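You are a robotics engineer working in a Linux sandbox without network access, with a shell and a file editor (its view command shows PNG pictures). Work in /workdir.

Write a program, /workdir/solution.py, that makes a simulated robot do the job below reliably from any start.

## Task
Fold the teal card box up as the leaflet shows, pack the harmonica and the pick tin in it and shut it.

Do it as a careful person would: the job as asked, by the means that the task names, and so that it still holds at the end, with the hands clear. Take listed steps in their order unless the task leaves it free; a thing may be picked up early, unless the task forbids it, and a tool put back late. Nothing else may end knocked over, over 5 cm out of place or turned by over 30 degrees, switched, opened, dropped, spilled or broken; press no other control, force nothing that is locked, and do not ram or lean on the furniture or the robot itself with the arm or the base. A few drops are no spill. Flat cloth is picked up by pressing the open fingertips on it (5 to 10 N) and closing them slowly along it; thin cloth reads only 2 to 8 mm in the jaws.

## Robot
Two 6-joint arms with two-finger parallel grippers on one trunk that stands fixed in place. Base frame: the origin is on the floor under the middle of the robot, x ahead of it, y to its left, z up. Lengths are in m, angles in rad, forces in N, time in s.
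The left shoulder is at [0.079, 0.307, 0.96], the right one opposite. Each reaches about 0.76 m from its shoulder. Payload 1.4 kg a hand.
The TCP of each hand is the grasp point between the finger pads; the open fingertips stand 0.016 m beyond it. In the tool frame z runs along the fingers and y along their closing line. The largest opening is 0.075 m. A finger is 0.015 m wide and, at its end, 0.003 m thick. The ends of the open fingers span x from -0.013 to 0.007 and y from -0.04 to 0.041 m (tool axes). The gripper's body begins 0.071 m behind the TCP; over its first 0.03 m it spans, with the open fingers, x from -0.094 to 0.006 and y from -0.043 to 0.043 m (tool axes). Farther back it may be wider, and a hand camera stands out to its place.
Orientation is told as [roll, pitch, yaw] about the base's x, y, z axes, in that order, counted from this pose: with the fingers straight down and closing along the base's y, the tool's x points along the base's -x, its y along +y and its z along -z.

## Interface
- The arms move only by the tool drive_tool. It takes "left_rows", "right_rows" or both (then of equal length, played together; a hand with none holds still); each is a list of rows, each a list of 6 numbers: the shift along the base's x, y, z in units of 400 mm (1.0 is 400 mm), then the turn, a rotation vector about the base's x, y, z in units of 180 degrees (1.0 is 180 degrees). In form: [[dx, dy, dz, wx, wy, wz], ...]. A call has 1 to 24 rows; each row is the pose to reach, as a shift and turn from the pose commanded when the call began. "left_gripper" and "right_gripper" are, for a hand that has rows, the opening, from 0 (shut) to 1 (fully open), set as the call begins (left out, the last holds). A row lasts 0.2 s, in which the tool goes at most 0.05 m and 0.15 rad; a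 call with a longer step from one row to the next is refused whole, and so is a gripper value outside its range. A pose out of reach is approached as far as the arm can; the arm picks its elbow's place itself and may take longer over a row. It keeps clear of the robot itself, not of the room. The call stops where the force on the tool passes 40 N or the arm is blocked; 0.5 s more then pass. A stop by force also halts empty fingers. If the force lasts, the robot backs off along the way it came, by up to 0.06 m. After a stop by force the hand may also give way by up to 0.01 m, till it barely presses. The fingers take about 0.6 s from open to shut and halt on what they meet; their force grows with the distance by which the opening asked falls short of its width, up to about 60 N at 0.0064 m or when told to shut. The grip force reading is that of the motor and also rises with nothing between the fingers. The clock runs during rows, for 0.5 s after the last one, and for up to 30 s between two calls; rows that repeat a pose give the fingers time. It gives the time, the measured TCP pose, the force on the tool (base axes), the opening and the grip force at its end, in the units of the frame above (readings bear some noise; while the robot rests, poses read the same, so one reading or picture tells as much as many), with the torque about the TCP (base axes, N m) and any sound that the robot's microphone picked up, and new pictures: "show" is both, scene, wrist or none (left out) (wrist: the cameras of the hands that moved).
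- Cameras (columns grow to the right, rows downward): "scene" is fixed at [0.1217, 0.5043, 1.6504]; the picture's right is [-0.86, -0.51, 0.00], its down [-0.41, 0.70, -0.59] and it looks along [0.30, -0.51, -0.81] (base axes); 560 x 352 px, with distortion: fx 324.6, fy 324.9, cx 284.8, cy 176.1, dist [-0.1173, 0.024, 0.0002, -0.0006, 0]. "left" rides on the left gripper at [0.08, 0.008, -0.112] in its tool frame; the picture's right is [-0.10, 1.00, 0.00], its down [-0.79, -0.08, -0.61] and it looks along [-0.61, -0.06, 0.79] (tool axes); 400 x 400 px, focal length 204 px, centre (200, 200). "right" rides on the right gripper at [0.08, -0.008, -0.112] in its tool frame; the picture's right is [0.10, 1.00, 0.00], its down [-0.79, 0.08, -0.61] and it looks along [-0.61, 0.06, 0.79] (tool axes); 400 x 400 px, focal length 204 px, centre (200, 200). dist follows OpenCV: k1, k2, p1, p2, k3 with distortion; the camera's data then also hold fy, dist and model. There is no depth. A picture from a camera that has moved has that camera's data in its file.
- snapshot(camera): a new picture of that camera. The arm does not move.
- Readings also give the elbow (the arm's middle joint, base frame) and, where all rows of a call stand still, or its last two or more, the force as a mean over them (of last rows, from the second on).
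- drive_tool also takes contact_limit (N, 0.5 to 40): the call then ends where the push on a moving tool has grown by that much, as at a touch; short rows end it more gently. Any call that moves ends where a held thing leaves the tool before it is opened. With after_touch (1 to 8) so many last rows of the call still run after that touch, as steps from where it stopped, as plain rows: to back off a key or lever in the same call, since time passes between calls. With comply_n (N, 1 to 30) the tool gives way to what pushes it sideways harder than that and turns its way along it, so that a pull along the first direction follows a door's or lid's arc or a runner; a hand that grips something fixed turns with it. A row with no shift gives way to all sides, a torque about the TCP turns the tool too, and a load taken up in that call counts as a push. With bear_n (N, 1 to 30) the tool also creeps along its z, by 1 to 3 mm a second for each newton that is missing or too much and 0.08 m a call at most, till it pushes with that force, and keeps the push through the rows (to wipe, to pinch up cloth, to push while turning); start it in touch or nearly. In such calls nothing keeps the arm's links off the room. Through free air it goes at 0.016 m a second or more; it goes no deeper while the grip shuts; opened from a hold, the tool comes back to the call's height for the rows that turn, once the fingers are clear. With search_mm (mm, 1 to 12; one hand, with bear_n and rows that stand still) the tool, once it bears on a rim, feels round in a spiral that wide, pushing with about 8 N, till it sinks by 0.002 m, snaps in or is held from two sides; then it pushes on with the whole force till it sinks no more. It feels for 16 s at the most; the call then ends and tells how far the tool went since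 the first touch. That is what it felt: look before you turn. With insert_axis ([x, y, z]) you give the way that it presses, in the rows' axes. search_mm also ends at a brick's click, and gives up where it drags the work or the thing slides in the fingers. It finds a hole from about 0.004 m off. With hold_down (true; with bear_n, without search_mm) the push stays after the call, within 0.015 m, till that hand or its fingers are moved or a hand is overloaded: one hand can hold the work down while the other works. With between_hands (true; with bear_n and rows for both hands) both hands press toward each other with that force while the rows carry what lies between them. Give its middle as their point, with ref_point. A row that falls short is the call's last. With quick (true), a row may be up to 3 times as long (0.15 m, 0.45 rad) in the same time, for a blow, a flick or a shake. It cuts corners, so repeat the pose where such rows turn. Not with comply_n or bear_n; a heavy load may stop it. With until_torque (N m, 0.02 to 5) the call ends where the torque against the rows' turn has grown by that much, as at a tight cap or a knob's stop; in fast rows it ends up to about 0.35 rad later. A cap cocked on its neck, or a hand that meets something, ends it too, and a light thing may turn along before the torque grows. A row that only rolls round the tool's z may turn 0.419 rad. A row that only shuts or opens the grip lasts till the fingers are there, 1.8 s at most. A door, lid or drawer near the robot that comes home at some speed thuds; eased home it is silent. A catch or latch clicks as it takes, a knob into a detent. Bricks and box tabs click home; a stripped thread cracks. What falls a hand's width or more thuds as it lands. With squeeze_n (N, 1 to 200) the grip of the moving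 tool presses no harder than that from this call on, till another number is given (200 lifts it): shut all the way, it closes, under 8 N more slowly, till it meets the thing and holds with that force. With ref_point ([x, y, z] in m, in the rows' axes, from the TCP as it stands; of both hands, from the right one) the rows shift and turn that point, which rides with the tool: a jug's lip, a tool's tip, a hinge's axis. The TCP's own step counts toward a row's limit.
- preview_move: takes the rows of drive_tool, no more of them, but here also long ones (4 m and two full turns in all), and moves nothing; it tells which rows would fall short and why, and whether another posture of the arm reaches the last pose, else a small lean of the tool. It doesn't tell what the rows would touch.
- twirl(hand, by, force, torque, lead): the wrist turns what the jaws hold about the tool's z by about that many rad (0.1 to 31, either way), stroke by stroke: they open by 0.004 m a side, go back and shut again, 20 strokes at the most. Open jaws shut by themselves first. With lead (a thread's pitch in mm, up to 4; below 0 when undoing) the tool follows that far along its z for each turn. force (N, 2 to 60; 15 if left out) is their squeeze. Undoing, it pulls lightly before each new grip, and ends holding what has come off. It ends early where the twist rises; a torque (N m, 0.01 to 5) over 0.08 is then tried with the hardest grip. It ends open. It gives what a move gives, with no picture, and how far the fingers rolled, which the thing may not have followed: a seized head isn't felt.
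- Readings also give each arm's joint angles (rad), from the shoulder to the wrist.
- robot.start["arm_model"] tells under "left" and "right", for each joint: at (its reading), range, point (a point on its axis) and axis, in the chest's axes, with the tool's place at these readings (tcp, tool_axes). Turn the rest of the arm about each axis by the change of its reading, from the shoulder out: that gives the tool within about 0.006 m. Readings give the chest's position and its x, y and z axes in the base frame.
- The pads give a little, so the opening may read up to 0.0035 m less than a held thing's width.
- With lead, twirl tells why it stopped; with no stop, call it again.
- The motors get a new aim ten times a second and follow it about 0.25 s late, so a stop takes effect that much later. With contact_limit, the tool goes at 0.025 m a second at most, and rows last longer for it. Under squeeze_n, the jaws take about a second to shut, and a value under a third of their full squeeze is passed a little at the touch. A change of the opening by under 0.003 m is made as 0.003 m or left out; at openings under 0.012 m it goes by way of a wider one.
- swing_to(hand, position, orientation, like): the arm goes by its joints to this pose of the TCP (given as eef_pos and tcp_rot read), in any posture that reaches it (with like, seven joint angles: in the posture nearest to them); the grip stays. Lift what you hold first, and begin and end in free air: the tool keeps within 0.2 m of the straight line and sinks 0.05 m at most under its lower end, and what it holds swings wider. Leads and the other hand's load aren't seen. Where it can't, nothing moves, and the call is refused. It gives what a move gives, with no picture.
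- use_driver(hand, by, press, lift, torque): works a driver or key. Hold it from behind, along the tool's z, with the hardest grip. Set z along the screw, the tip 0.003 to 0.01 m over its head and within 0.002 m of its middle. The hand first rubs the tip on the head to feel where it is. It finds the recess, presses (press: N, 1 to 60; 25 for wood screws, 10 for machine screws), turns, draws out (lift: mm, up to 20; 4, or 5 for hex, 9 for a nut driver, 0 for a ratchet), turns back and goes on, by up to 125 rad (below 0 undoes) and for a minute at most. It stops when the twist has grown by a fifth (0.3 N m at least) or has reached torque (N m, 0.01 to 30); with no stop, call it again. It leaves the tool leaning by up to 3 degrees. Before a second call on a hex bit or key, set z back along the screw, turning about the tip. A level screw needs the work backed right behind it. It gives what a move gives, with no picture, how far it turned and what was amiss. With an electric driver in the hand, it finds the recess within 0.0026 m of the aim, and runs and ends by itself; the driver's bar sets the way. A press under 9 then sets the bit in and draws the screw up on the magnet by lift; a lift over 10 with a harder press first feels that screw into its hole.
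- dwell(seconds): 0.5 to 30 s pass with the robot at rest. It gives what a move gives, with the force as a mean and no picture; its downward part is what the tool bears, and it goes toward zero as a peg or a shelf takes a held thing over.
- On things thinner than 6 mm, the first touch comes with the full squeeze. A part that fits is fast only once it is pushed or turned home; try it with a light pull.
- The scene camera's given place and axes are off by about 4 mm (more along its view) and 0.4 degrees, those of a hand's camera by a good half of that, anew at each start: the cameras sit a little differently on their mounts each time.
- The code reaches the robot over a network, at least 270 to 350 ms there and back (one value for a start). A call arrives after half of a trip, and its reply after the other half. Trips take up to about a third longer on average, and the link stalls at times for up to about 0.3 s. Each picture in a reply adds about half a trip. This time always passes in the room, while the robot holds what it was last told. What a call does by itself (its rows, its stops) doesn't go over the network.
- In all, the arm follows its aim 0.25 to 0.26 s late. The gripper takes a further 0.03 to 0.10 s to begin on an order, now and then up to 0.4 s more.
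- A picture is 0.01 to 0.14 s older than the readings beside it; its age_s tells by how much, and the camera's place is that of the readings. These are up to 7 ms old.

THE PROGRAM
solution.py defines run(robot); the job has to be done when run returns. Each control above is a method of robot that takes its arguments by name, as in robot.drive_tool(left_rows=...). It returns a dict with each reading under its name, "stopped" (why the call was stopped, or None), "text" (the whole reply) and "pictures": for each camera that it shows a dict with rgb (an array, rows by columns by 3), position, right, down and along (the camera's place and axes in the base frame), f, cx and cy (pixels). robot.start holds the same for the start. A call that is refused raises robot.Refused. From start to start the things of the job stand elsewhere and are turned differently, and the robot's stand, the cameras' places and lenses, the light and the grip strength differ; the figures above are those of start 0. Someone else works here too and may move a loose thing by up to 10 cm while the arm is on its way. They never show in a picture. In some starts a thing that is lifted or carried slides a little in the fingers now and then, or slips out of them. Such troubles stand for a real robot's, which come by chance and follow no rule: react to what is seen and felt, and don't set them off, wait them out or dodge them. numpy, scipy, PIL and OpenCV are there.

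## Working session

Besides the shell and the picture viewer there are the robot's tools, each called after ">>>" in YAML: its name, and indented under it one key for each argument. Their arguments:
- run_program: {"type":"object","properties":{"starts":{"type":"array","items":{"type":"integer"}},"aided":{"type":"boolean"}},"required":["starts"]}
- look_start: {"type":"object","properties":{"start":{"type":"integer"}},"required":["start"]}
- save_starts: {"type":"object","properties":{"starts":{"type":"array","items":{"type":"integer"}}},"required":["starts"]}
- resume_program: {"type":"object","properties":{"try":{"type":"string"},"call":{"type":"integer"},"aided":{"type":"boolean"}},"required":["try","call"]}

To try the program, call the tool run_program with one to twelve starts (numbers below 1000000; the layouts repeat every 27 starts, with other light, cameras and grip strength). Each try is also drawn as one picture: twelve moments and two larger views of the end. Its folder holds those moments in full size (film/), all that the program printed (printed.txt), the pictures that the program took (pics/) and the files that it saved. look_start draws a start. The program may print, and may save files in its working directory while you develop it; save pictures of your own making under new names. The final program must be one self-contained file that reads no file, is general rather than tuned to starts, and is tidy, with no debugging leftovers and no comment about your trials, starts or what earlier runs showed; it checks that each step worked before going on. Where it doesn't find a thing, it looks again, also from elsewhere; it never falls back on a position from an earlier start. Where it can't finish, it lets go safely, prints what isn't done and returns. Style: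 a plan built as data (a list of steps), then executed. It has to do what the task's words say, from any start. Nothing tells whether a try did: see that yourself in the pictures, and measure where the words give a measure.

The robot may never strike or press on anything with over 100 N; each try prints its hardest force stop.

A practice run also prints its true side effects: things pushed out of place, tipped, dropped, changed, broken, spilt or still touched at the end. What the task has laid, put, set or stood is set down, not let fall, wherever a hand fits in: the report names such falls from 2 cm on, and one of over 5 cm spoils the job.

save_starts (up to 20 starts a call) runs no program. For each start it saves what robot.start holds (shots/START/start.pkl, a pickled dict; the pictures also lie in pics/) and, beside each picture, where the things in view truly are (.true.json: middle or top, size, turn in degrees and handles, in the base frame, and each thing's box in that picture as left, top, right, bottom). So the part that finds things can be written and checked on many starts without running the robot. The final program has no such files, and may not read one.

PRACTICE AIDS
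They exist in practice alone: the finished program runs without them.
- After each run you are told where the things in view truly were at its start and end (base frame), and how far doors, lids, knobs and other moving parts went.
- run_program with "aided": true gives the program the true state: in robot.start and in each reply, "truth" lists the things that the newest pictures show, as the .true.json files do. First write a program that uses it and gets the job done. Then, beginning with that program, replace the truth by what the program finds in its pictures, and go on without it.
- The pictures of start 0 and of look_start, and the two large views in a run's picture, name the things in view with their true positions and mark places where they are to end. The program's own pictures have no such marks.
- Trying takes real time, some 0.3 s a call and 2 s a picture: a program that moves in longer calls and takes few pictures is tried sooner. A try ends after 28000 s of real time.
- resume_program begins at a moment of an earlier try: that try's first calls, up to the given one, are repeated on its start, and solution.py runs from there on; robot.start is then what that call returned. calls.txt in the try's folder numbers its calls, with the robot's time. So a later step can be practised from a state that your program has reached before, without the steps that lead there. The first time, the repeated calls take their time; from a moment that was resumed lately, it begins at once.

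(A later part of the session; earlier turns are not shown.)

```bash
cd /workdir; cat w/vis.py; cat w/world.py; cat w/dev.py
```

```text
from scipy.ndimage import map_coordinates
TABLE=.75; THICK=.0016
def mirror(poly): return [(-x,y) for x,y in poly[::-1]]
def both(half): return half+mirror(half)
SIDE=[(86.5,-53.3),(134,-53.3),(134,53.3),(86.5,53.3)]
FEAR=[(89,-53.3),(89,-111.6),(122.3,-111.6),(132.2,-92),(132.2,-53.3)]
BEAR=[(89,53.3),(131.8,53.3),(131.8,87.4),(122.1,106.5),(89,106.5)]
WING=[(82,108),(90,110),(99.5,117.9),(109.4,130.7),(120.8,151.8),(120.8,184.2),(82,200.2)]
# name: parent, point on the crease, axis, outline in the flat blank (mm)
PANELS={'base':(None,(0,0),(1,0),both([(86.5,-56.5),(86.5,56.7)])),
 'rs':('base',(86.5,0),(0,-1),SIDE),'ls':('base',(-86.5,0),(0,1),mirror(SIDE)),
 'rfe':('rs',(110,-53.3),(-1,0),FEAR),'lfe':('ls',(-110,-53.3),(-1,0),mirror(FEAR)),
 'rbe':('rs',(110,53.3),(1,0),BEAR),'lbe':('ls',(-110,53.3),(1,0),mirror(BEAR)),
 'fw':('base',(0,-56.5),(-1,0),both([(87,-103.8),(87,-56.5)])),
 'wt':('fw',(0,-103.8),(-1,0),both([(84.5,-110.5),(84.5,-103.8)])),
 'iw':('wt',(0,-110.5),(-1,0),both([(81.5,-155.5),(84.4,-110.5)])),
 'bw':('base',(0,56.7),(1,0),both([(87,56.7),(87,103.6)])),
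 'l':('bw',(0,103.6),(1,0),both([(83,103.6),(83,206.8)])),
 'lf':('l',(0,206.8),(1,0),both([(77.3,206.8),(65.6,245.2)])),
 'rlw':('l',(82,155),(0,-1),WING),'llw':('l',(-82,155),(0,1),mirror(WING))}
NAMES=list(PANELS); IDX={n:i for i,n in enumerate(NAMES)}
def _samples():
    pts,out,own=[],[],[]; planes=[]
    for i,n in enumerate(NAMES):
        poly=A(PANELS[n][3],float)*1e-3; hs=[]
        for a,b in zip(poly,np.roll(poly,-1,0)):
            L=np.linalg.norm(b-a); nr=A([b[1]-a[1],a[0]-b[0]])/L; hs.append([*nr,nr@a])
            k=max(1,int(L/.004))
            for t in (np.arange(k)+1)/(k+1):
                q=a+(b-a)*t
                if n=='iw' and nr[1]<-.99: q=A([q[0],-.1574 if .032<abs(q[0])<.064 else -.1544])
                pts.append([*q,0]); out.append([*nr,0]); own.append(i)
        planes.append(A(hs))
    return A(pts),A(out),A(own),planes
EDGE,OUT,OWN,HALF=_samples()
def frames(v):
    """v: x,y,z,rx,ry,yaw, then the crease angles -> each panel's rotation and shift."""
    R=np.zeros((len(NAMES),3,3)); t=np.zeros((len(NAMES),3))
    R[0]=rv([0,0,v[5]])@rv([v[3],v[4],0]); t[0]=v[:3]
    for i,n in enumerate(NAMES[1:],1):
        par,c,ax,_=PANELS[n]; k=IDX[par]; c=A([c[0],c[1],0])*1e-3; r=rv([ax[0]*v[5+i],ax[1]*v[5+i],0])
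        R[i]=R[k]@r; t[i]=t[k]+R[k]@(c-r@c)
    return R,t
def boxvec(x,y,yaw,**ang):
    v=np.zeros(5+len(NAMES)); v[:6]=x,y,TABLE+THICK/2,0,0,np.radians(yaw)
    for n,a in ang.items(): v[5+IDX[n]]=np.radians(a)
    return v
def cast(R,t,o,d):
    """Distances along rays d from o to each panel (inf where missed)."""
    D=np.full((len(d),len(NAMES)),np.inf)
    for i in range(len(NAMES)):
        oo=(o-t[i])@R[i]; dd=d@R[i]; s=-oo[2]/np.where(abs(dd[:,2])<1e-9,1e-9,dd[:,2])
        q=oo[:2]+dd[:,:2]*s[:,None]
        hit=(s>0)&(q@HALF[i][:,:2].T<HALF[i][:,2]+3e-4).all(1); D[hit,i]=s[hit]
    return D
def teal(rgb):
    f=rgb.astype('f4'); return ((f[...,1]+f[...,2])/2-f[...,0])/(f.sum(-1)/3+20)
def cuboid(x,y,z): return A([(a,b,c) for a in x for b in y for c in z],float)*1e-3
def hand_hulls(w):
    w=w*500; H=[]
    for m in (1,-1):
        tip=cuboid((-10,6),(m*w,m*(w+3)),(16,)); mid=cuboid((-24,6),(m*w,m*(w+9)),(-15,)); hi=cuboid((-45,6),(m*w,m*(w+21)),(-48,)); top=cuboid((-85,6),(m*w,m*(w+23)),(-71,))
        H+=[np.r_[tip,mid],np.r_[mid,hi],np.r_[hi,top],cuboid((-85,6),(0,m*(w+23)),(-71,-80))]
    H+=[cuboid((-90,6),(-41,41),(-71,-100)),cuboid((-75,-12),(-31,31),(-105,-250))]
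    return H
CAMERA=[cuboid((68,92),(-20,20),(-124,-100)),np.r_[cuboid((70,78),(-12,12),(-118,-110)),cuboid((-14,-12),(-5,5),(-140,-130))]]
def fill_hull(mask,p,P,pos,R):
    c=(P-pos)@R; near=.01
    if (c[:,2]<near).all(): return
    if (c[:,2]<near).any():
        a,b=c[c[:,2]>=near],c[c[:,2]<near]
        s=(a[:,None,2:]-near)/(a[:,None,2:]-b[None,:,2:]); c=np.r_[a,(a[:,None]+(b[None]-a[:,None])*s).reshape(-1,3)]
    uv=np.clip(project(p,c,np.zeros(3),np.eye(3)),-8000,8000)
    cv2.fillConvexPoly(mask,cv2.convexHull(np.round(uv).astype(np.int32)),1)
def sample(img,uv): return map_coordinates(img,[uv[...,1]-.5,uv[...,0]-.5],order=1,cval=np.nan)
class View:
    def __init__(s,name,pic,o):
        s.name=name; s.pic=pic; s.o=o; s.pos=A(pic['position'],float); s.R=camR(pic)
        s.teal=cv2.GaussianBlur(teal(pic['rgb']),(0,0),.6)
        s.lum=cv2.GaussianBlur(np.log(pic['rgb'][...,1:].astype('f4').mean(-1)+8),(0,0),.6)
        s.mask=np.zeros(s.teal.shape,'u1')
        for h in ('left','right'):
            p,R=A(o[h+'_eef_pos']),rpy2R(o[h+'_tcp_rot']); m=np.zeros_like(s.mask)
            for H in hand_hulls(o[h+'_width'])+(CAMERA if h!=name else []): fill_hull(m,pic,H@R.T+p,s.pos,s.R)
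            if h!=name:
                for a,b,r in ((p+R@[-.044,0,-.24],A(o[h+'_elbow']),.045),(A(o[h+'_elbow']),A([.07,.3 if h=='left' else -.3,.93]),.05)):
                    fill_hull(m,pic,np.r_[a+cuboid(*[(-r*1e3,r*1e3)]*3),b+cuboid(*[(-r*1e3,r*1e3)]*3)],s.pos,s.R)
            k=9 if h==name else 5 if name=='scene' else 19
            s.mask|=cv2.dilate(m,np.ones((k,k),'u1'))
        s.mask=s.mask.astype('f4')
    def proj(s,P,cam=None): return project(s.pic,P,*(cam or (s.pos,s.R)))
def outline(v,view,cam):
    """The visible edge samples: index, face offset, picture point, picture normal, and what lies behind (-1: no card)."""
    R,t=frames(v); pos,C=cam; Ro=R[OWN]
    P=np.einsum('nij,nj->ni',Ro,EDGE)+t[OWN]; N=np.einsum('nij,nj->ni',Ro,OUT); Z=Ro[:,:,2]
    d=P-pos; dist=np.linalg.norm(d,axis=1); d/=dist[:,None]; cs=(d*Z).sum(1)
    side=-np.sign(cs)*THICK/2; P=P+Z*side[:,None]
    uv=view.proj(P,cam); tg=view.proj(P+np.cross(Z,N)*1e-3,cam)-uv; n=np.c_[tg[:,1],-tg[:,0]]; ln=np.linalg.norm(n,axis=1)+1e-9; n/=ln[:,None]
    n*=np.sign(((view.proj(P+N*1e-3,cam)-uv)*n).sum(1))[:,None]
    h,w=view.teal.shape
    ok=(d@C[:,2]>.3)&(uv>3).all(1)&(uv<(w-3,h-3)).all(1)&(abs(cs)>.12)
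    k=np.flatnonzero(ok); k=k[sample(view.mask,uv[k])==0]
    T=np.cross(Z[k],N[k]); e=np.cross(T,d[k]); e/=np.linalg.norm(e,axis=1)[:,None]+1e-9; e*=np.sign((e*N[k]).sum(1))[:,None]
    px=1/view.pic['f']
    D=cast(R,t,pos,d[k]-e*px); D[np.arange(len(k)),OWN[k]]=np.inf
    seen=D.min(1)>dist[k]-.0015
    D=np.minimum(cast(R,t,pos,d[k]+e*px*3),cast(R,t,pos,d[k]+e*px*1.5)); D[np.arange(len(k)),OWN[k]]=np.inf
    behind=np.where(np.isfinite(D.min(1)),D.argmin(1),-1); gap=D.min(1)-dist[k]
    flat=(behind>=0)&(abs((R[behind][:,:,2]*Z[k]).sum(1))>.93)&(gap<.012)
    keep=seen&~flat&~((behind>=0)&(gap<-.012)); k=k[keep]
    return k,side[k],uv[k],n[k],behind[keep]
def match(view,uv,n,behind,reach,inner=True):
    """Offsets along the normals to the best edge in the picture, and weights."""
    s=np.arange(-reach-1,reach+1.01,.25); q=uv[:,None]+n[:,None]*s[:,None]
    bad=~(sample(view.mask,q)==0); sil=behind<0
    T=sample(view.teal,q); T[bad]=np.nan; L=sample(view.lum,q)
    g=np.where(sil[:,None],(T[:,:-8]-T[:,8:])/.3*(T[:,:-8]>.15),abs(L[:,:-8]-L[:,8:])/.25*(np.minimum(T[:,:-8],T[:,8:])>.08)*inner)
    g=np.nan_to_num(g); s=s[4:-4]
    k=(g*np.exp(-.5*(s/(1.2*reach))**2)).argmax(1); best=g[np.arange(len(k)),k]
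    w=np.clip((best-.3)/.4,0,1)*(k>0)*(k<len(s)-1)*np.where(sil,1,.5)
    return s[k],w
def shift_search(view,uv,n,behind,reach):
    sil=behind<0; uv,n=uv[sil],n[sil]
    if len(uv)<20: return np.zeros(2)
    T=cv2.GaussianBlur(np.clip(view.teal/.35,0,1),(0,0),2); T[view.mask>0]=np.nan
    g=np.arange(-reach,reach+1,2.); S=np.stack(np.meshgrid(g,g),-1).reshape(-1,1,2)
    sc=np.nan_to_num(sample(T,uv[::2]+S-5*n[::2])-sample(T,uv[::2]+S+5*n[::2])).sum(1)
    return S[(sc*(1-.1*(np.linalg.norm(S[:,0],axis=1)/reach)**2)).argmax(),0]
def fit(views,state,x,sigma,reaches,pre=0,inner=True,deps=None):
    """Robust edge fit. state(x,i) gives the box vector and view i's camera; sigma is x's prior spread about its start."""
    x=A(x,float); x0=x.copy(); sigma=A(sigma,float)
    for it,reach in enumerate(reaches):
        M=[]
        for i,view in enumerate(views):
            v,cam=state(x,i); k,side,uv,n,behind=outline(v,view,cam)
            sh=shift_search(view,uv,n,behind,pre) if pre and it==0 else np.zeros(2)
            s,w=match(view,uv+sh,n,behind,reach,inner); L=EDGE[k]+np.outer(side,[0,0,1])
            def res(x,i=i,view=view,k=k,L=L,n=n,to=uv+sh+n*s[:,None]):
                v,cam=state(x,i); R,t=frames(v)
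                return ((view.proj(np.einsum('nij,nj->ni',R[OWN[k]],L)+t[OWN[k]],cam)-to)*n).sum(1)
            r=res(x); J=np.zeros((len(k),len(x)))
            for j in (range(len(x)) if deps is None else deps[i]):
                e=np.zeros(len(x)); e[j]=1e-5; J[:,j]=(res(x+e)-r)/1e-5
            M.append((r,J,w,k,behind))
        r,J,w=[np.concatenate([m[j] for m in M]) for j in range(3)]; dx=np.zeros(len(x)); ww=w
        for c in np.geomspace(reach+pre*(it==0),max(.6,reach/5),7):
            ww=w/(1+((r+J@dx)/c)**2)/max(1.5,c)**2; H=J.T@(J*ww[:,None])+np.diag(sigma**-2)
            dx=-np.linalg.solve(H,J.T@(ww*r)+(x-x0)/sigma**2)
        x=x+dx
    good=[(m[2]>0)&(abs(m[0]+m[1]@dx)<1.3) for m in M]
    return x,H,[(m[3],g,m[4]) for m,g in zip(M,good)]
def nudge(view,d,cam=None):
    """The camera turned by d[3:] about the fingertips and shifted by d[:3]."""
    pos,R=cam or (view.pos,view.R); c=pos+R[:,2]*.14*(view.name!='scene'); r=rv(d[3:])
    return c+r@(pos-c)+d[:3],r@R
def draw(view,v,cam=None,sc=2,good=None):
    cam=cam or (view.pos,view.R); im=cv2.resize(view.pic['rgb'][...,::-1],None,fx=sc,fy=sc,interpolation=cv2.INTER_CUBIC)
    k,side,uv,n,behind=outline(v,view,cam); s,w=match(view,uv,n,behind,3)
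    cv2.drawContours(im,[(c*sc).astype(np.int32) for c in cv2.findContours(view.mask.astype('u1'),cv2.RETR_LIST,cv2.CHAIN_APPROX_SIMPLE)[0]],-1,(255,0,0),1)
    for q,b,g in zip(uv,behind,(w>0)&(abs(s)<1.3)): cv2.circle(im,tuple(int(a) for a in q*sc),1,((0,255,255) if b<0 else (255,255,255)) if g else (0,0,255),-1)
    return im if view.name=='scene' else im[::-1,::-1].copy()
def mont(ims,cols,f='/workdir/w/m.png'):
    H=max(i.shape[0] for i in ims); W=max(i.shape[1] for i in ims)
    ims=[cv2.copyMakeBorder(i,0,H-i.shape[0],0,W-i.shape[1],0) for i in ims]
    while len(ims)%cols: ims.append(ims[0]*0)
    cv2.imwrite(f,np.vstack([np.hstack(ims[i:i+cols]) for i in range(0,len(ims),cols)]))
HANDS=('left','right'); SGN={'left':-1,'right':1}; OTHER={'left':'right','right':'left'}
JOINTS=[0,1,3,4,5,6]; Q0=A([0,.3,1.6,1.2,1.57,0])
TIP=A([-.002,0,.016]); STIFF=A([80,75,75,10.5,10.3,10.3]); Z3=np.zeros(3)
class Arm(Kin):
    def __init__(s,m,chest):
        super().__init__(m,chest); s.off=np.zeros(6); s.mount=np.zeros(3); s.q=Q0.copy(); s.cmd=None; s.aim=None
    def fix(s,q,off):
        p0,Q=s.fk(q); p1,R=s.fk(q+off); r=R@Q.T; return r,p1-r@p0
    def solve(s,p,R,q=None):
        for q0 in ([] if q is None else [q])+[Q0]:
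            q,e=s.ik(p,R,q0)
            if e<3e-4: break
        return q,e
def tool(h,lean=0,to=0,roll=0):
    """Orientation in the box frame. roll: about the vertical from camera-toward-robot; lean: degrees off vertical, the wrist toward azimuth `to` (0: -Y, 90: the hand's own side)."""
    m=SGN[h]; R=Rz(roll*m)@frame([0,0,-1],[0,-1,0]); d=Rz(to*m)@[0,-1,0]
    return rv(np.cross([0,0,1],d)*np.radians(lean))@R
class World(Bot):
    def __init__(s,robot):
        s.r=robot; s.o=robot.start; s.log=[]; s.f=open('log.txt','w'); s.n=0
    def begin(s):
        o=s.o; s.arm={h:Arm(o['arm_model'][h],A(o['chest position'])) for h in HANDS}
        s.cmd={h:s.pose(h) for h in HANDS}; s.aim=dict(s.cmd); s.box=None
    def dump(s,name):
        d={k:v for k,v in s.__dict__.items() if k not in('r','f','log','o','arm')}; d['arm']={h:a.__dict__ for h,a in s.arm.items()}
        pickle.dump(d,open(f'state_{s.n}.pkl','wb')); s.say(f'== {name} done at call {s.n}')
    def load(s,f):
        d=pickle.load(open(f,'rb')); arms=d.pop('arm'); s.__dict__.update(d); s.arm={}
        for h in arms: s.arm[h]=Arm.__new__(Arm); s.arm[h].__dict__.update(arms[h])
    def joints(s,h,o=None): return A((o or s.o)[h+'_joint angles'])[JOINTS]
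    def true(s,h):
        p,R=s.pose(h); r,t=s.arm[h].fix(s.joints(h),s.arm[h].off); return r@p+t,r@R
    def cam(s,view,off=None,mount=None):
        if view.name=='scene': return nudge(view,s.scene_fix)
        a=s.arm[view.name]; r,t=a.fix(s.joints(view.name,view.o),a.off if off is None else off)
        return r@(view.pos+rpy2R(view.o[view.name+'_tcp_rot'])@(a.mount if mount is None else mount))+t,r@view.R
    def view(s,c):
        o=s.snap(c); V=View(c,o['pictures'][c],s.o); V.truth=o.get('truth'); s.log[-1][1]['box']=s.box; return V
    def B(s,x,y,z): return A([*s.box[:2],TABLE])+rv([0,0,s.box[5]])@A([x,y,z])*1e-3
    def inbox(s,P): return (P-A([*s.box[:2],TABLE]))@rv([0,0,s.box[5]])*1e3
    def at(s,P,R,t=TIP,F=Z3):
        Rb=rv([0,0,s.box[5]]); R=Rb@R; return s.B(*P)-R@t,R,Rb@A(F,float)
    def tip(s,h,t=TIP): p,R=s.true(h); return s.inbox(p+R@t)
    def toread(s,h,poses,quiet=False):
        a=s.arm[h]; q=s.joints(h)+a.off; out=[]
        for p,R,*F in poses:
            q,e=a.solve(p,R,q); lead=-a.off
            for _ in range(12):
                if abs(q[5]+lead[5])<a.rng[5,1]-.04: break
                Q=R@rv([0,0,-.04*np.sign(q[5]*(a.ax[5]@a.R[:,2]))]); p,R=p+(R-Q)@TIP,Q; q,e=a.solve(p,R,q)
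            if F and np.any(F[0]): lead=lead+a.fk(q,True)[2].T@np.r_[F[0],np.cross(R@TIP,F[0])]/STIFF
            if not quiet and len(out)%4==0 and (e>3e-4 or (q+lead<a.rng[:,0]).any() or (q+lead>a.rng[:,1]).any()): s.say('  !! reach',h,np.round(s.inbox(p)),f'{e*1e3:.1f}',np.round(q+lead,2))
            r,t=a.fix(q,lead); out.append((r@p+t,r@R))
        return out
    def take(s,o,what=''):
        s.o=o; s.n+=1; s.log.append((what,o,dict(s.cmd)))
        extra=[l for l in o['text'].split('\n') if not l.startswith(('left_','right_','chest','time:')) and 'joints allow' not in l and not l.startswith('stops so far')]
        m=f"#{s.n} "
        for h in HANDS:
            if h in what:
                p,R=s.pose(h); Rb=rv([0,0,s.box[5]]); f=lambda v:','.join(f'{a:.0f}' for a in v)
                m+=f"{h[0]} {f(s.tip(h))} e {f((p-s.cmd[h][0])@Rb*1e3)} F {f(A(o[h+'_wrist_force'])@Rb)} w{o[h+'_width']*1e3:.1f} "
        s.say(m,*extra); return o
    def jump(s,h,pose):
        o=s.swing(h,*s.toread(h,[pose])[0])
        if o: s.aim[h]=pose
        return o
    def move(s,paths,grip={},step=.03,hold=0,t=TIP,**k):
        """paths: hand -> list of true TCP poses; the fingertips go straight between them."""
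        n=max(map(len,paths.values())); out={h:[] for h in paths}; last=dict(s.aim); full=lambda v:(*v,Z3)[:3]
        for i in range(n):
            seg={h:(full(last[h]),full(v[min(i,len(v)-1)])) for h,v in paths.items()}
            m=max(max(1,int(np.ceil(max((np.linalg.norm(b[0]-a[0])+np.linalg.norm(b[2]-a[2])*.004)/step,(np.linalg.norm(lg(b[1]@a[1].T))+np.linalg.norm(b[2]-a[2])*.02)/.13)))) for a,b in seg.values())
            for h,(a,b) in seg.items():
                w=lg(b[1]@a[1].T); pa,pb=a[0]+a[1]@t,b[0]+b[1]@t
                for j in range(1,m+1): R=rv(w*j/m)@a[1]; out[h].append((pa+(pb-pa)*j/m-R@t,R,a[2]+(b[2]-a[2])*j/m))
                last[h]=b
        s.aim=last
        return s.rows({h:s.toread(h,v+[v[-1]]*hold) for h,v in out.items()},grip,**k)
    def path(s,h,pts,R,t=TIP,g=None,**k):
        """pts: (x,y,z[,fx,fy,fz][,R])"""
        P=[]
        for p in pts:
            if np.ndim(p[-1])==2: R=p[-1]; p=p[:-1]
            P.append(s.at(p[:3],R,t,p[3:] if len(p)>3 else Z3))
        return s.move({h:P},{} if g is None else {h:g},t=t,**k)
    def grip(s,h,g,hold=3,**k): return s.move({h:[s.aim[h]]},{h:g},hold=hold,**k)
    def calibrate(s):
        views=[]; c=s.box[:2]
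        for h in HANDS:
            m=SGN[h]; s.grip(h,0,0); s.jump(OTHER[h],(A([.3,.36*m,.95]),R0))
            for roll,lean,to,d in ((0,15,40,(-40,-20,110)),(60,25,70,(0,-50,90)),(-50,20,20,(-50,-10,90)),(110,25,60,(0,-50,80)),(30,30,90,(-40,-60,120)),(60,8,40,(-40,-70,80))):
                R=Rz(-90)@tool(h,lean,to,roll)
                if s.jump(h,(A([c[0]+d[0]*1e-3,c[1]+m*d[1]*1e-3,TABLE+d[2]*1e-3]),R)): views.append(s.view(h))
        s.jump('right',(A([.3,-.36,.95]),R0)); sc=s.view('scene')
        box=s.box.copy(); M=[]
        for V in views+[sc]:
            x,H,g=fit([V],lambda x,i:(box,nudge(V,x)),np.zeros(6),[.012]*3+[.06]*3,(14,10,6,3,2),pre=36)
            if g[0][1].sum()>60 and g[0][1].mean()>.7:
                M.append((V,nudge(V,x),np.linalg.cholesky(np.linalg.inv(np.linalg.inv(H*4)+np.diag([.0015*(V.name!='scene')+1e-4]*3+[.005*(V.name!='scene')+1e-4]*3)**2)).T))
        def res(x):
            r=rv([0,0,x[2]]); out=[x/A([.02,.02,.05]+([.025]*6+[.0025]*3)*2+[.003]*3+[.005]*3)]
            for V,(pos,R),W in M:
                pos=r@(pos-box[:3])+box[:3]+[x[0],x[1],0]; R=r@R; k=3+9*HANDS.index(V.name) if V.name!='scene' else 21
                p2,R2=nudge(V,x[21:]) if V.name=='scene' else s.cam(V,x[k:k+6],x[k+6:k+9]); L=.14*(V.name!='scene')
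                out.append(W@np.r_[p2+R2[:,2]*L-pos-R[:,2]*L,lg(R2@R.T)])
            return np.concatenate(out)
        x=least_squares(res,np.zeros(27),x_scale=.01,loss='soft_l1',f_scale=2).x
        s.box[[0,1,5]]+=x[:3]; s.scene_fix=x[21:]
        for h,k in zip(HANDS,(3,12)):
            a=s.arm[h]; a.off,a.mount=x[k:k+6],x[k+6:k+9]; s.say(h,np.round(np.degrees(a.off),2),np.round(a.mount*1e3,1))
            r,t=a.fix(s.joints(h),a.off); s.aim[h]=(r@s.cmd[h][0]+t,r@s.cmd[h][1])
        s.say('calibrated',len(M),s.box[:2],np.degrees(s.box[5]))
    def truth(s,cams=HANDS,use=True):
        T={}
        for c in cams:
            V=s.view(c); T.update({t['name']:t for t in V.truth})
        d={''.join(w[0] for w in n.split()[3:]):t['now'] for n,t in T.items() if 'now' in t and 'teal' in n}
        b=T.get('teal card box')
        s.log[-1][1]['alltruth']=T
        s.say('   T',' '.join(f'{k}={v:.0f}' for k,v in d.items() if abs(v)>1),b and (b['centre'],b['yaw'],b['tilt']))
        if use:
            for k,v in d.items(): s.box[5+IDX[k]]=np.radians(v)
            if b: s.box[:2]=b['centre'][:2]; s.box[5]=np.radians(b['yaw'])
        return d
    def push(s,h,P,t=TIP,tol=1.5,n=4,gain=.8,along=None,cap=10,**k):
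        """Bring the fingertip to P (box mm) against a load by pushing harder."""
        for _ in range(n):
            e=A(P,float)-s.tip(h,t)
            if along is not None: e=unit(along)*max(0,e@unit(along))
            if np.linalg.norm(e)<tol: break
            p,R,F=(*s.aim[h],Z3)[:3]; J=s.arm[h].fk(s.joints(h),True)[2][:3]; e=rv([0,0,s.box[5]])@e*1e-3; C=J@(J/STIFF).T
            F=F+gain*(np.linalg.solve(C,e) if along is None else e*(e@e)/(e@C@e))
            s.move({h:[(p,R,F*min(1,cap/np.linalg.norm(F)))]},**k)
        return P-s.tip(h,t)
NEAR=False
from scipy.spatial import ConvexHull
_HC={}
def hand_geo(w):
    k=round(w*1e3)
    if k not in _HC:
        H=hand_hulls(k*1e-3)+CAMERA; P=[]; E=[]
        for h in H:
            c=ConvexHull(h); E.append(c.equations)
            for tri in c.simplices:
                for a,b in ((0,1),(1,2),(0,2)): P.append(np.linspace(h[tri[a]],h[tri[b]],7))
        _HC[k]=(np.unique(np.round(np.concatenate(P),4),axis=0),E)
    return _HC[k]
def hull_dist(P,pose,w):
    L=(P-pose[0])@pose[1]; D=A([(L@e[:,:3].T+e[:,3]).max(1) for e in hand_geo(w)[1]]); i,j=np.unravel_index(D.argmin(),D.shape); return D[i,j],L[j],j
def clearance(a,wa,b,wb):
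    d1,l1,_=hull_dist(hand_geo(wa)[0]@a[1].T+a[0],b,wb); d2,l2,_=hull_dist(hand_geo(wb)[0]@b[1].T+b[0],a,wa); return min(d1,d2),(l1 if d1<d2 else l2)
_move=World.move
def move(s,paths,grip={},**k):
    W={h:(grip[h]*.075 if h in grip else s.o[h+'_width']) for h in HANDS}; n=max(map(len,paths.values())); worst=(1,None); low=(1,None)
    for i in range(n):
        P={h:(paths[h][min(i,len(paths[h])-1)] if h in paths else s.aim[h]) for h in HANDS}
        C={h:s.toread(h,[P[h]],True)[0] for h in HANDS}
        c=clearance(C['left'],W['left'],C['right'],W['right']); worst=min(worst,(c[0],i,np.round(c[1]*1e3)),key=lambda v:v[0])
        for h in paths:
            G=hand_geo(W[h])[0]; G=G[G[:,2]<0]; low=min(low,((G@P[h][1].T+P[h][0])[:,2].min()-TABLE,h,i),key=lambda v:v[0])
    Rf,tf=frames(s.box); E=np.einsum('nij,nj->ni',Rf[OWN],EDGE)+tf[OWN]; k_=np.flatnonzero(E[:,2]>TABLE+.01)
    for h,v in paths.items():
        hits={}
        for i,P in enumerate(v):
            for n in set(OWN[k_]):
                d,l,j=hull_dist(E[k_][OWN[k_]==n],P,W[h])
                if d<.004 and l[2]<-.008 and d<hits.get(NAMES[n],(1,))[0]: hits[NAMES[n]]=(d,i,np.round(l*1e3).astype(int).tolist())
            c,wr=P[0]+P[1]@[.08,0,-.112],P[0]+P[1]@[-.044,0,-.24]
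            if c[0]<.19 or wr[0]<.2: s.say('  !! body',h,i,np.round(c,2),np.round(wr,2))
        if hits: NEAR and s.say('  !! near',h[0],*[f'{n}:{d*1e3:.0f}@{i}{l}'.replace(' ','') for n,(d,i,l) in hits.items()])
    if worst[0]<.028: s.say(f'  !! hands {worst[0]*1e3:.0f}',*worst[1:])
    if low[0]<.004: s.say(f'  !! table {low[0]*1e3:.0f}',*low[1:])
    return _move(s,paths,grip,**k)
World.move=move
```

```bash
cd /workdir; cat w/steps.py; cat w/exp.py
```

```text
def cs(a): return np.cos(np.radians(a)),np.sin(np.radians(a))
def hold(w,o,X,Y,F=15,lean=25,to=80,roll=0):
    Rh=tool(o,lean,to,roll); up(w,o); w.path(o,[(X,Y,80),(X,Y,15),(X,Y,0),(X,Y,0,0,0,-F)],Rh,g=0)
def up(w,h,z=80):
    p,R=w.aim[h][:2]; d=z*1e-3+TABLE-(p+R@TIP)[2]
    if d>0: w.move({h:[(p,R),(p+[0,0,d],R)]})
def lift_side(w,h,N=13,lean=8):
    m=SGN[h]; hold(w,OTHER[h],-m*15,0,17)
    O=lambda out:Ry(m*out)@tool(h)
    R=O(lean); t=A([-.002,-m*.019,.016]); up(w,h)
    def arc(a,r,N,F,R): c,s=cs(a); return m*(86.5+r*c),0,r*s,-m*(N*c+F*s),0,F*c-N*s,R
    def show(): w.say('     tip',np.round(w.tip(h,t),1),'rot',np.round(np.degrees(lg(rv([0,0,-w.box[5]])@w.true(h)[1]@tool(h).T)),1))
    w.path(h,[(m*148,0,70),(m*146,0,0),(m*146,0,0,0,0,-7)],R,t,g=.5,step=.025)
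    w.path(h,[(m*132,0,0,-m*N,0,-7)],R,t,step=.012); show()
    w.path(h,[arc(a,45,N,F,R) for a,F in ((5,3),(15,4.5),(28,5.5))],R,t,step=.025); show()
    for F in (7,8.5,10):
        if w.tip(h,t)[2]>19: break
        w.path(h,[arc(28,45,N,F,R)],R,t); show()
    w.truth([h])
    w.path(h,[arc(25,47,0,0,R),(m*150,0,35)],R,t); w.truth([h])
    R=O(25)
    w.path(h,[(m*148,0,0),(m*146,0,0,0,0,-3),(m*130,0,0,-m*4,0,-2)],R,t,step=.015); show()
    w.path(h,[arc(15,44,4,2.5,R),arc(30,44,2,2.5,O(35)),arc(50,43,0,2.5,O(40))],R,t,step=.02); show(); w.truth([h])
    if w.box[5+IDX[h[0]+'s']]<.5: return
    R=O(40)
    w.path(h,[arc(a,r,0,2.5,R) for a,r in ((70,41),(90,39),(110,38),(128,38))],R,t); w.truth([h])
    w.push(h,arc(128,38,0,0,R)[:3],t,along=(-m,0,-1)); w.grip(h,.5,hold=12); w.truth([h])
    w.path(h,[arc(100,40,0,0,R),arc(70,42,0,0,R),(m*130,0,45)],R,t); w.truth([h])
def overfold(w,h):
    m=SGN[h]; hold(w,OTHER[h],-m*25,0); R=tool(h,35,90,0); up(w,h)
    def arc(a,r,F): c,s=cs(a); return m*(86.5+r*c),0,r*s+2,-m*F*s,0,F*c
    w.path(h,[(m*130,0,80),arc(45,45,0)]+[arc(a,38,2) for a in (70,90,110,130)]+[arc(145,37,5),arc(150,37,9)],R,g=0,step=.025,hold=15); w.truth([h])
    w.path(h,[arc(a,38,0) for a in (140,110,80,65)]+[(m*115,0,80)],R); w.truth([h])
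def earpose(h,e,psi,turn=None,r=36,z=22):
    m=SGN[h]; c,s=cs(psi); turn=psi if turn is None else turn
    lean=np.interp(turn,(20,60),(0,20)) if e<0 else np.interp(turn,(100,150),(24,0))
    return m*(86.5-r*s),e*(53.3+r*c),z,Rz(m*e*turn)@Rx(e*lean)@tool(h,0,0,0 if e>0 else 180)
def ear(w,h,e):
    a=ang(w,h[0]+('fe' if e<0 else 'be')); first=max(a,22) if e<0 else a; end=149 if e<0 else 150; up(w,h)
    w.path(h,[earpose(h,e,a,first,z=75),earpose(h,e,a,first)],None,g=.6)
    w.path(h,[earpose(h,e,first)],None,g=.07,hold=2); w.truth([h])
    w.path(h,[earpose(h,e,v) for v in np.linspace(first,90,4)[1:]],None); w.truth([h])
    w.path(h,[earpose(h,e,v) for v in np.linspace(90,end,4)[1:]],None); w.truth([h])
    w.grip(h,0,12); w.truth([h])
    w.path(h,[earpose(h,e,v) for v in np.linspace(end,92,4)[1:]],None,g=.15); w.path(h,[earpose(h,e,92,z=75)],None,g=.4); w.truth([h])
def tilt_box(w,o,Y=15):
    m=SGN[o]; a=np.degrees(w.box[5+IDX[o[0]+'s']]); O=lambda a:tool(o,90-a,90,0)
    def on(a,r,dz=0): c,s=cs(a); return m*(86.5+r*c),Y,r*s+dz,O(a)
    up(w,o); w.path(o,[on(a,90),on(a,16)],None,g=.4); w.grip(o,0,5)
    w.path(o,[on(a-10,16,15),on(a-32,16,35)],None,step=.015); w.truth(use=False)
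    def back():
        w.path(o,[on(a-20,16,15),on(a-5,16,4)],None,step=.015); w.grip(o,.4,3); w.path(o,[on(a,90)],None)
    return back
def front_up(w,h):
    o=OTHER[h]; m=SGN[h]; R=tool(h,52,90,15); t=A([-.002,-m*.011,.016]); up(w,h); w.path(h,[(m*125,-125,80)],R,t,g=.3)
    back=tilt_box(w,o)
    w.path(h,[(m*120,-125,8),(m*62,-125,8)],R,t); back(); w.truth()
    hold(w,o,0,-20,17); w.truth()
    def arc(a,r,F): c,s=cs(a); return m*62,-56.5-r*c,r*s,0,F*s,F*c
    w.path(h,[arc(a,68,3) for a in (20,40,60,78)],R,t,step=.02,hold=10); w.truth()
    w.path(h,[arc(60,68,0),arc(35,75,0)],R,t); w.truth()
def ang(w,n): return np.degrees(w.box[5+IDX[n]])
def both_sides(w,Y=-8,lean=-8):
    def on(h,r):
        a=ang(w,h[0]+'s'); c,s=cs(a); return w.at((SGN[h]*(86.5+r*c),Y,r*s),Ry(SGN[h]*(90-a))@Rx(lean)@tool(h))
    for h in HANDS: up(w,h)
    w.move({h:[on(h,85),on(h,14)] for h in HANDS},{h:.4 for h in HANDS})
    w.move({h:[w.aim[h]] for h in HANDS},{h:0 for h in HANDS},hold=4)
    G=dict(w.aim)
    def pitched(h,a,Yc,dz):
        c=w.B(0,Yc,0); r=rv(rv([0,0,w.box[5]])[:,0]*np.radians(a)); return r@(G[h][0]-c)+c+[0,0,dz*1e-3],r@G[h][1]
    def release():
        w.move({h:[w.aim[h]] for h in HANDS},{h:.4 for h in HANDS},hold=3); w.move({h:[on(h,85)] for h in HANDS})
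    return pitched,release
def pitch_front(w):
    pitched,release=both_sides(w)
    w.move({h:[pitched(h,a,-56.5,5) for a in (5,15,25,35,45,52)] for h in HANDS},hold=3); w.truth(use=False)
    w.move({h:[pitched(h,a,-56.5,dz) for a,dz in ((35,5),(15,5),(0,4),(0,0))] for h in HANDS}); release(); w.truth()
def roll_front(w,h='right'):
    o=OTHER[h]; m=SGN[h]; X=m*12; R=tool(h,42,88,90); t=TIP
    up(w,h); w.path(h,[(m*60,-150,90)],R,t,g=0); hold(w,o,-m*15,18,18,24,100,58)
    def arc(a,r,F,dz=0): c,s=cs(a); return X,-56.5-r*c,r*s+dz,0,F*s,F*c
    w.path(h,[(X,-168,70),(X,-166,16)],R,t)
    w.path(h,[arc(a,r,F) for a,r,F in ((14,98,2),(30,92,3),(50,86,2),(70,88,1),(80,90,1))],R,t,step=.025); w.truth()
    g=.72; t=A([-.002,-m*g*.0375,.016]); w.path(h,[arc(78,92,0)],R,t,g=g); w.truth()
def roll_over(w,h='right'):
    o=OTHER[h]; m=SGN[h]; X=m*12; R=Rx(24)@tool(h,30,90,90); g=.72; t=A([-.002,-m*g*.0375,.016])
    def show(): w.say('     tip',np.round(w.tip(h,t))); w.truth([h])
    w.path(h,[(X,-85,78)],R,t); show()
    for seq in (((-60,80),(-42,82)),((-28,81),),((-20,73),),((-15,62),),((-14,50),)):
        w.path(h,[(X,*v) for v in seq],R,t,step=.01,hold=3); show()
    up(w,o,70); w.path(o,[(-m*130,30,110)],tool(o,30,90,0)); w.truth()
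    w.dump('half')
    for seq in (((-17,40),),((-22,30),),((-30,20),)):
        w.path(h,[(X,*v) for v in seq],R,t,step=.01,hold=3); show()
def pitch_back(w,lean=53,end=66,slide=45):
    def on(h,z): return w.at((SGN[h]*86.5,25,z),Rx(lean)@tool(h))
    for h in HANDS: up(w,h,90)
    w.move({h:[on(h,90),on(h,20)] for h in HANDS},{h:.4 for h in HANDS})
    w.move({h:[w.aim[h]] for h in HANDS},{h:0 for h in HANDS},hold=4)
    G=dict(w.aim); Rb=rv([0,0,w.box[5]])
    def pitched(h,a,dz,dy):
        c=w.B(0,56.7,0); r=rv(-Rb[:,0]*np.radians(a)); return r@(G[h][0]-c)+c+Rb@A([0,dy,dz])*1e-3,r@G[h][1]
    w.move({h:[pitched(h,end*f,5,-slide*min(1,f*1.5)) for f in (.1,.25,.4,.55,.7,.85,1)] for h in HANDS},hold=10); w.truth(HANDS+('scene',),use=False)
    w.move({h:[pitched(h,a,dz,dy) for a,dz,dy in ((50,5,-slide),(30,5,-slide),(15,5,-slide*.8),(0,4,-slide*.5),(0,0,-slide*.5))] for h in HANDS})
    w.box[:2]+=Rb[:2,1]*-slide*.5e-3
    w.move({h:[w.aim[h]] for h in HANDS},{h:.4 for h in HANDS},hold=3); w.move({h:[on(h,90)] for h in HANDS}); w.truth(HANDS+('scene',))
def anchor(w,o,X=54,F=6,lean=44):
    m=SGN[o]; R=tool(o,lean,90,90); up(w,o,90)
    w.path(o,[(m*X,-53.2,90),(m*X,-53.2,26)],R,g=.45); w.grip(o,0,4); w.path(o,[(m*X,-53.2,26,0,0,-F)],R)
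def unanchor(w,o):
    p,R=w.aim[o][:2]; w.move({o:[(p,R)]}); w.grip(o,.45,3); up(w,o,90)
def lidpt(m,a,r,v=0,psi=0,n=0):
    c,s=cs(a); cw,sw=cs(psi); n=n+v*sw; return A([m*(82+v*cw),56.7+r*c-n*s,r*s+n*c])
def raise_lid(w,h):
    m=SGN[h]; a0=ang(w,'bw'); g=.8; T=lambda g:A([-.002,-m*g*.0375,.016]); t=T(g); up(w,h,110)
    def hook(a,F,d=18,dy=0):
        P=lidpt(m,a,132,27); c,s=cs(a); return (P[0],P[1]+dy,P[2]-d,0,-F*s,F*c,tool(h,np.interp(a,(30,80),(38,25)),90,90))
    w.path(h,[hook(a0,0,-45,14),hook(a0,0,18,14)],None,t,g=g); w.truth([h])
    w.path(h,[hook(a,np.interp(a,(45,75),(3,2))) for a in np.linspace(a0+5,90,5)],None,t,step=.02); w.truth([h])
    for g in (.55,.3,.1): w.path(h,[hook(90,1.5)],None,T(g),g=g)
    w.truth([h])
def wingpose(h,psi,a=89,dz=0,lean=25):
    m=SGN[h]; P=lidpt(m,a,114+dz,29,psi); return (*P,0,-1,0,Rz(-m*psi)@tool(h,lean,90,90))
def wing(w,h,end=154):
    w.path(h,[wingpose(h,0)],None,g=.07); 
    for seq in ((25,50,70,90,110,130),(end,)):
        w.path(h,[wingpose(h,v) for v in seq],None); w.truth([h])
    w.grip(h,0,12); w.truth([h])
    w.path(h,[wingpose(h,v) for v in np.linspace(end,88,4)[1:]],None,g=.12); w.truth([h])
    w.path(h,[wingpose(h,88,80)],None,g=.3); w.path(h,[wingpose(h,88,65,10),wingpose(h,88,65,60)],None,g=.5); w.truth([h])
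def carry(w,o,x,y,yaw):
    p,R=w.aim[o][:2]; c=A([*w.box[:2],TABLE]); r=rv([0,0,np.radians(yaw)-w.box[5]]); p2=r@(p-c)+[x,y,TABLE]
    w.move({o:[(p,R),(p+[0,0,.003],R),(p2+[0,0,.003],r@R),(p2,r@R)]},step=.02); w.box[[0,1,5]]=x,y,np.radians(yaw)
def flap(w,h,end=115,X=30):
    m=SGN[h]; a0=ang(w,'bw'); g=.8; T=lambda g:A([-.002,-m*g*.0375,.016]); t=T(g); up(w,h,170)
    def hook(a,F,d=22,dy=0):
        P=lidpt(m,a,188); c,s=cs(a); return (m*X,P[1]+dy,P[2]-d,0,-F*s,F*c,Rx(np.interp(a,(45,80),(10,0)))@tool(h,35,90,90))
    w.path(h,[hook(a0,0,-30,16),hook(a0,0,22,16)],None,t,g=g); w.truth([h])
    w.path(h,[hook(a,1) for a in np.linspace(a0+5,86,4)],None,t,step=.02); w.truth([h])
    for g in (.55,.3,0): w.path(h,[hook(86,1)],None,T(g),g=g)
    def pose(a,phi,f=16):
        c,s=cs(phi); P=lidpt(m,a,150+f*c,n=f*s); return (m*X,P[1],P[2],Rx(a-90+phi)@tool(h,35,90,90))
    w.path(h,[pose(np.interp(p,(0,80),(86,55)),p) for p in np.linspace(0,end,6)],None,hold=6); w.truth([h])
    w.path(h,[pose(48,p) for p in (90,60)],None); w.grip(h,.3); w.truth([h])
    w.path(h,[pose(48,60,70)],None); w.truth([h])
def side_anchor(w,o,lean=52,Y=-32):
    m=SGN[o]; R=Rx(lean)@tool(o); up(w,o,90)
    w.path(o,[(m*86.5,Y,90),(m*86.5,Y,26)],R,g=.4); w.grip(o,0,4)
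def shut(w):
    h,o='left','right'; O=lambda a:Rz(-90)@tool(h,a,90,0); a0=ang(w,'bw'); X=10
    T=lambda g:A([-.002,-(g*.0375+.003),.016]); t=T(0)
    def back(a,F,n=0):
        P=lidpt(1,a,118,n=-n); c,s=cs(a); return (X,P[1],P[2],0,-F*s,F*c,O(np.interp(a,(45,90),(48,25))))
    def over(b,F,u=70):
        c,s=cs(b); return (X,56.7-u*c+s,47.3+u*s+c,0,-F*s,-F*c,O(np.interp(b,(25,60),(30,20))))
    up(w,h,190); w.path(h,[(X,230,190,O(40)),(X,230,90,O(48)),back(a0,0,15)],None,t,g=0); w.truth([h])
    w.path(h,[back(a,1.5) for a in np.linspace(a0+5,90,4)],None,t,step=.02); w.truth([h])
    w.dump('upright')
    for b in (75,60,50,42):
        w.path(h,[over(b,4)],None,t,step=.015); w.truth([h]); w.say('   tip',np.round(w.tip(h,t)))
    w.dump('over')
def pinch_flap(w,h,X=0):
    a=ang(w,'bw'); R=Rz(-90)@tool(h,90-a,90,0); T=lambda g:A([-.002,g*.0375,.016])
    def P(r,n,F=0): p=lidpt(1,a,r,n=n); c,s=cs(a); return (X,p[1],p[2],0,-F*c,-F*s)
    g=.4; up(w,h,200); w.path(h,[(X,200,200),P(195,-3)],R,T(g),g=g); w.truth([h])
    w.path(h,[P(150,-3,6),P(122,-3,4)],R,T(g),step=.015); w.truth([h])
    w.path(h,[P(116,-1,0)],R,T(0),g=0,hold=20); w.truth([h])
    w.path(h,[P(116,-3,0)],R,T(.65),g=.65,hold=2); w.truth([h]); w.path(h,[P(185,-3)],R,T(.65)); w.truth([h])
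def shut(w):
    h,o='left','right'; O=lambda a:Rz(-90)@tool(h,a,90,0); a0=ang(w,'bw'); X=0
    t=A([-.002,-.003,.016])
    def back(a,F,n=0):
        P=lidpt(1,a,138,n=-n); c,s=cs(a); return (X,P[1],P[2],0,-F*s,F*c,O(np.interp(a,(45,90),(48,25))))
    def over(b,F,V,u=90):
        c,s=cs(b); return (X,56.7-u*c+s,47.3+u*s+c,0,-F,-V,O(np.interp(b,(25,60),(10,20))))
    w.path(h,[back(a0,0,25)[:2]+(130,O(48)),back(a0,0,15)],None,t,g=0); w.truth([h])
    w.path(h,[back(a,1.5) for a in np.linspace(a0+5,90,4)],None,t,step=.02); w.truth([h])
    for b,F,V in ((75,3,2),(65,2,4)):
        w.path(h,[over(b,F,V)],None,t,step=.015); w.truth([h]); w.say('   tip',np.round(w.tip(h,t)))
    w.dump('over')
    p,R=w.aim[o][:2]; w.move({o:[(p,R)]}); w.grip(o,.3); w.truth([h]); w.move({o:[(p-R[:,2]*.1,R)]}); w.truth()
    for b,F,V in ((55,1,5),(45,0,5),(32,0,4),(20,0,4),(10,0,4),(0,0,5),(0,0,10)):
        w.path(h,[over(b,F,V)],None,t,step=.015); w.truth(); w.say('   tip',np.round(w.tip(h,t)))
    w.dump('down')
    w.grip(h,0,20); w.path(h,[over(0,0,0),over(30,0,0),(X,0,160,O(10))],None,t,step=.01); w.truth()
def wing_press(w,h,end=156):
    m=SGN[h]; o=OTHER[h]; a=ang(w,'bw'); O=lambda l:tool(h,l,78,0); Y=168
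    up(w,h,110); w.path(h,[(m*170,Y,100),(m*150,Y,45),(m*108,Y,5)],O(45),g=0); w.truth([h])
    Ro=tool(o,27,55,0); up(w,o,110)
    def on(a,dz=0,F=0): c,s=cs(a); return m*5,56.7+85*c,85*s+dz+1,0,0,-F
    w.path(o,[on(a,70),on(a,5),on(a/2,0,2),on(0,0,5),on(0,0,17)],Ro,g=0); w.truth(use=False); w.say('  hold',np.round(w.tip(o)))
    def arc(a,r,F,l): c,s=cs(a); return m*(82+r*c),Y,r*s+2,-m*F*s,0,F*c,O(l)
    w.path(h,[arc(a,30,4,l) for a,l in ((30,45),(60,42),(90,38))],None,step=.02); w.truth([h],use=False); w.say('  tip',np.round(w.tip(h)))
    w.path(h,[arc(a,30,F,35) for a,F in ((115,4),(135,5),(155,7),(176,12))],None,step=.02,hold=2); w.truth([h],use=False); w.say('  tip',np.round(w.tip(h)))
    w.path(h,[arc(a,33,0,35) for a in (165,140,110,80)]+[(m*110,Y,60),(m*130,Y-20,110)],O(35))
    w.path(o,[on(0),on(a/2),on(a,5),on(a,70)],Ro); w.truth()
def turn(w):
    anchor(w,'left',X=20,F=0,lean=22); carry(w,'left',.385,-.02,0); unanchor(w,'left')
SHUT_X=50; SHUT_T=A([-.002,-.0405,.016])
def shut_o(a): return Rx(-a)@tool('left',5,90,90)
def over(b,H,V,u=72,dy=0):
    c,s=cs(b); return (SHUT_X,56.7-u*c+s+dy,47.3+u*s+c,0,-H,-V,shut_o(np.interp(b,(0,20,45,60),(12,28,47,50))))
def lower_lid(w):
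    h,o='left','right'; a0=ang(w,'bw'); t=SHUT_T; X=SHUT_X; R=Rx(50)@tool(o,0,90,-90)
    def show(): w.truth([h]); w.say('   tip',np.round(w.tip(h,t)))
    def back(a,F,n=0):
        P=lidpt(1,a,118,n=-n); c,s=cs(a); return (X,P[1],P[2],0,-F*s,F*c,shut_o(np.interp(a,(40,60),(44,50))))
    up(w,h,180); w.path(h,[(X,180,180,shut_o(40))],None,t,g=1)
    w.path(o,[(86.5,-30,110),(86.5,-14,60)],R,g=0); w.path(o,[(86.5,-14,48),(86.5,-14,48,1,0,-14)],R); w.truth([o])
    w.path(h,[(X,195,100,shut_o(44)),back(a0,0,14)],None,t); show()
    w.path(h,[back(a,1.5) for a in np.linspace(a0+5,90,4)],None,t,step=.02); show()
    for b in (75,60,50,42):
        c,s=cs(b); w.path(h,[over(b,4.3*s-(b<45),4.3*c+(b<45))],None,t,step=.015); show()
    w.dump('over')
    w.path(o,[(86.5,-14,48),(88,-26,58),(100,-85,85)],R); show(); w.truth([o])
def flappt(b,phi,f=25,n=0):
    c,s=cs(b); cg,sg=cs(phi-b); return A([SHUT_X,56.7-103.2*c-f*cg-n*sg,47.3+103.2*s-f*sg+n*cg]),A([0,sg,-cg])
def tuck(w):
    h,o='left','right'; t=SHUT_T; R=Rx(48)@tool(o,0,90,-90)
    def show(): w.truth([o]); w.say('   tips',np.round(w.tip(h,t)),np.round(w.tip(o)))
    def both(b,phi,N,V,H=0,dy=0):
        P,d=flappt(b,phi,n=2); L=over(b,N*d[1]+H,V)
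        w.move({h:[w.at(L[:3],L[6],t,L[3:6])],o:[w.at(P,R,TIP,N*d)]},step=.015); show(); w.say('     aim',b,phi,np.round(L[:3]),np.round(P))
    w.path(o,[(SHUT_X,-85,120),tuple(flappt(43,59,n=14)[0])],R); show()
    both(40,72,3,3.5,1); both(35,88,4.5,3.5,.5); both(29,102,5,4); both(22,105,5,5); both(16,103,4.5,6)
    w.dump('tucked')
    def left(b,H,V): w.path(h,[over(b,H,V)],None,t,step=.015); show()
    P=flappt(16,103,n=2)[0]; L=over(10,0,6)
    w.move({h:[w.at(L[:3],L[6],t,L[3:6])],o:[w.at(P+(0,-25,15),R)]},step=.015); show()
    left(0,0,7); left(0,0,14); w.dump('pressed'); w.grip(h,1,15); show()
    w.path(h,[over(0,0,0),over(0,0,0,dy=5)[:2]+(60,shut_o(12)),(SHUT_X,10,130,shut_o(15))],None,t,step=.01); show(); w.grip(h,1,20); show()
def run(robot):
    w=World(robot); w.load('/workdir/runs/056_start3/state_335.pkl')
    tuck(w)
    w.save()
```

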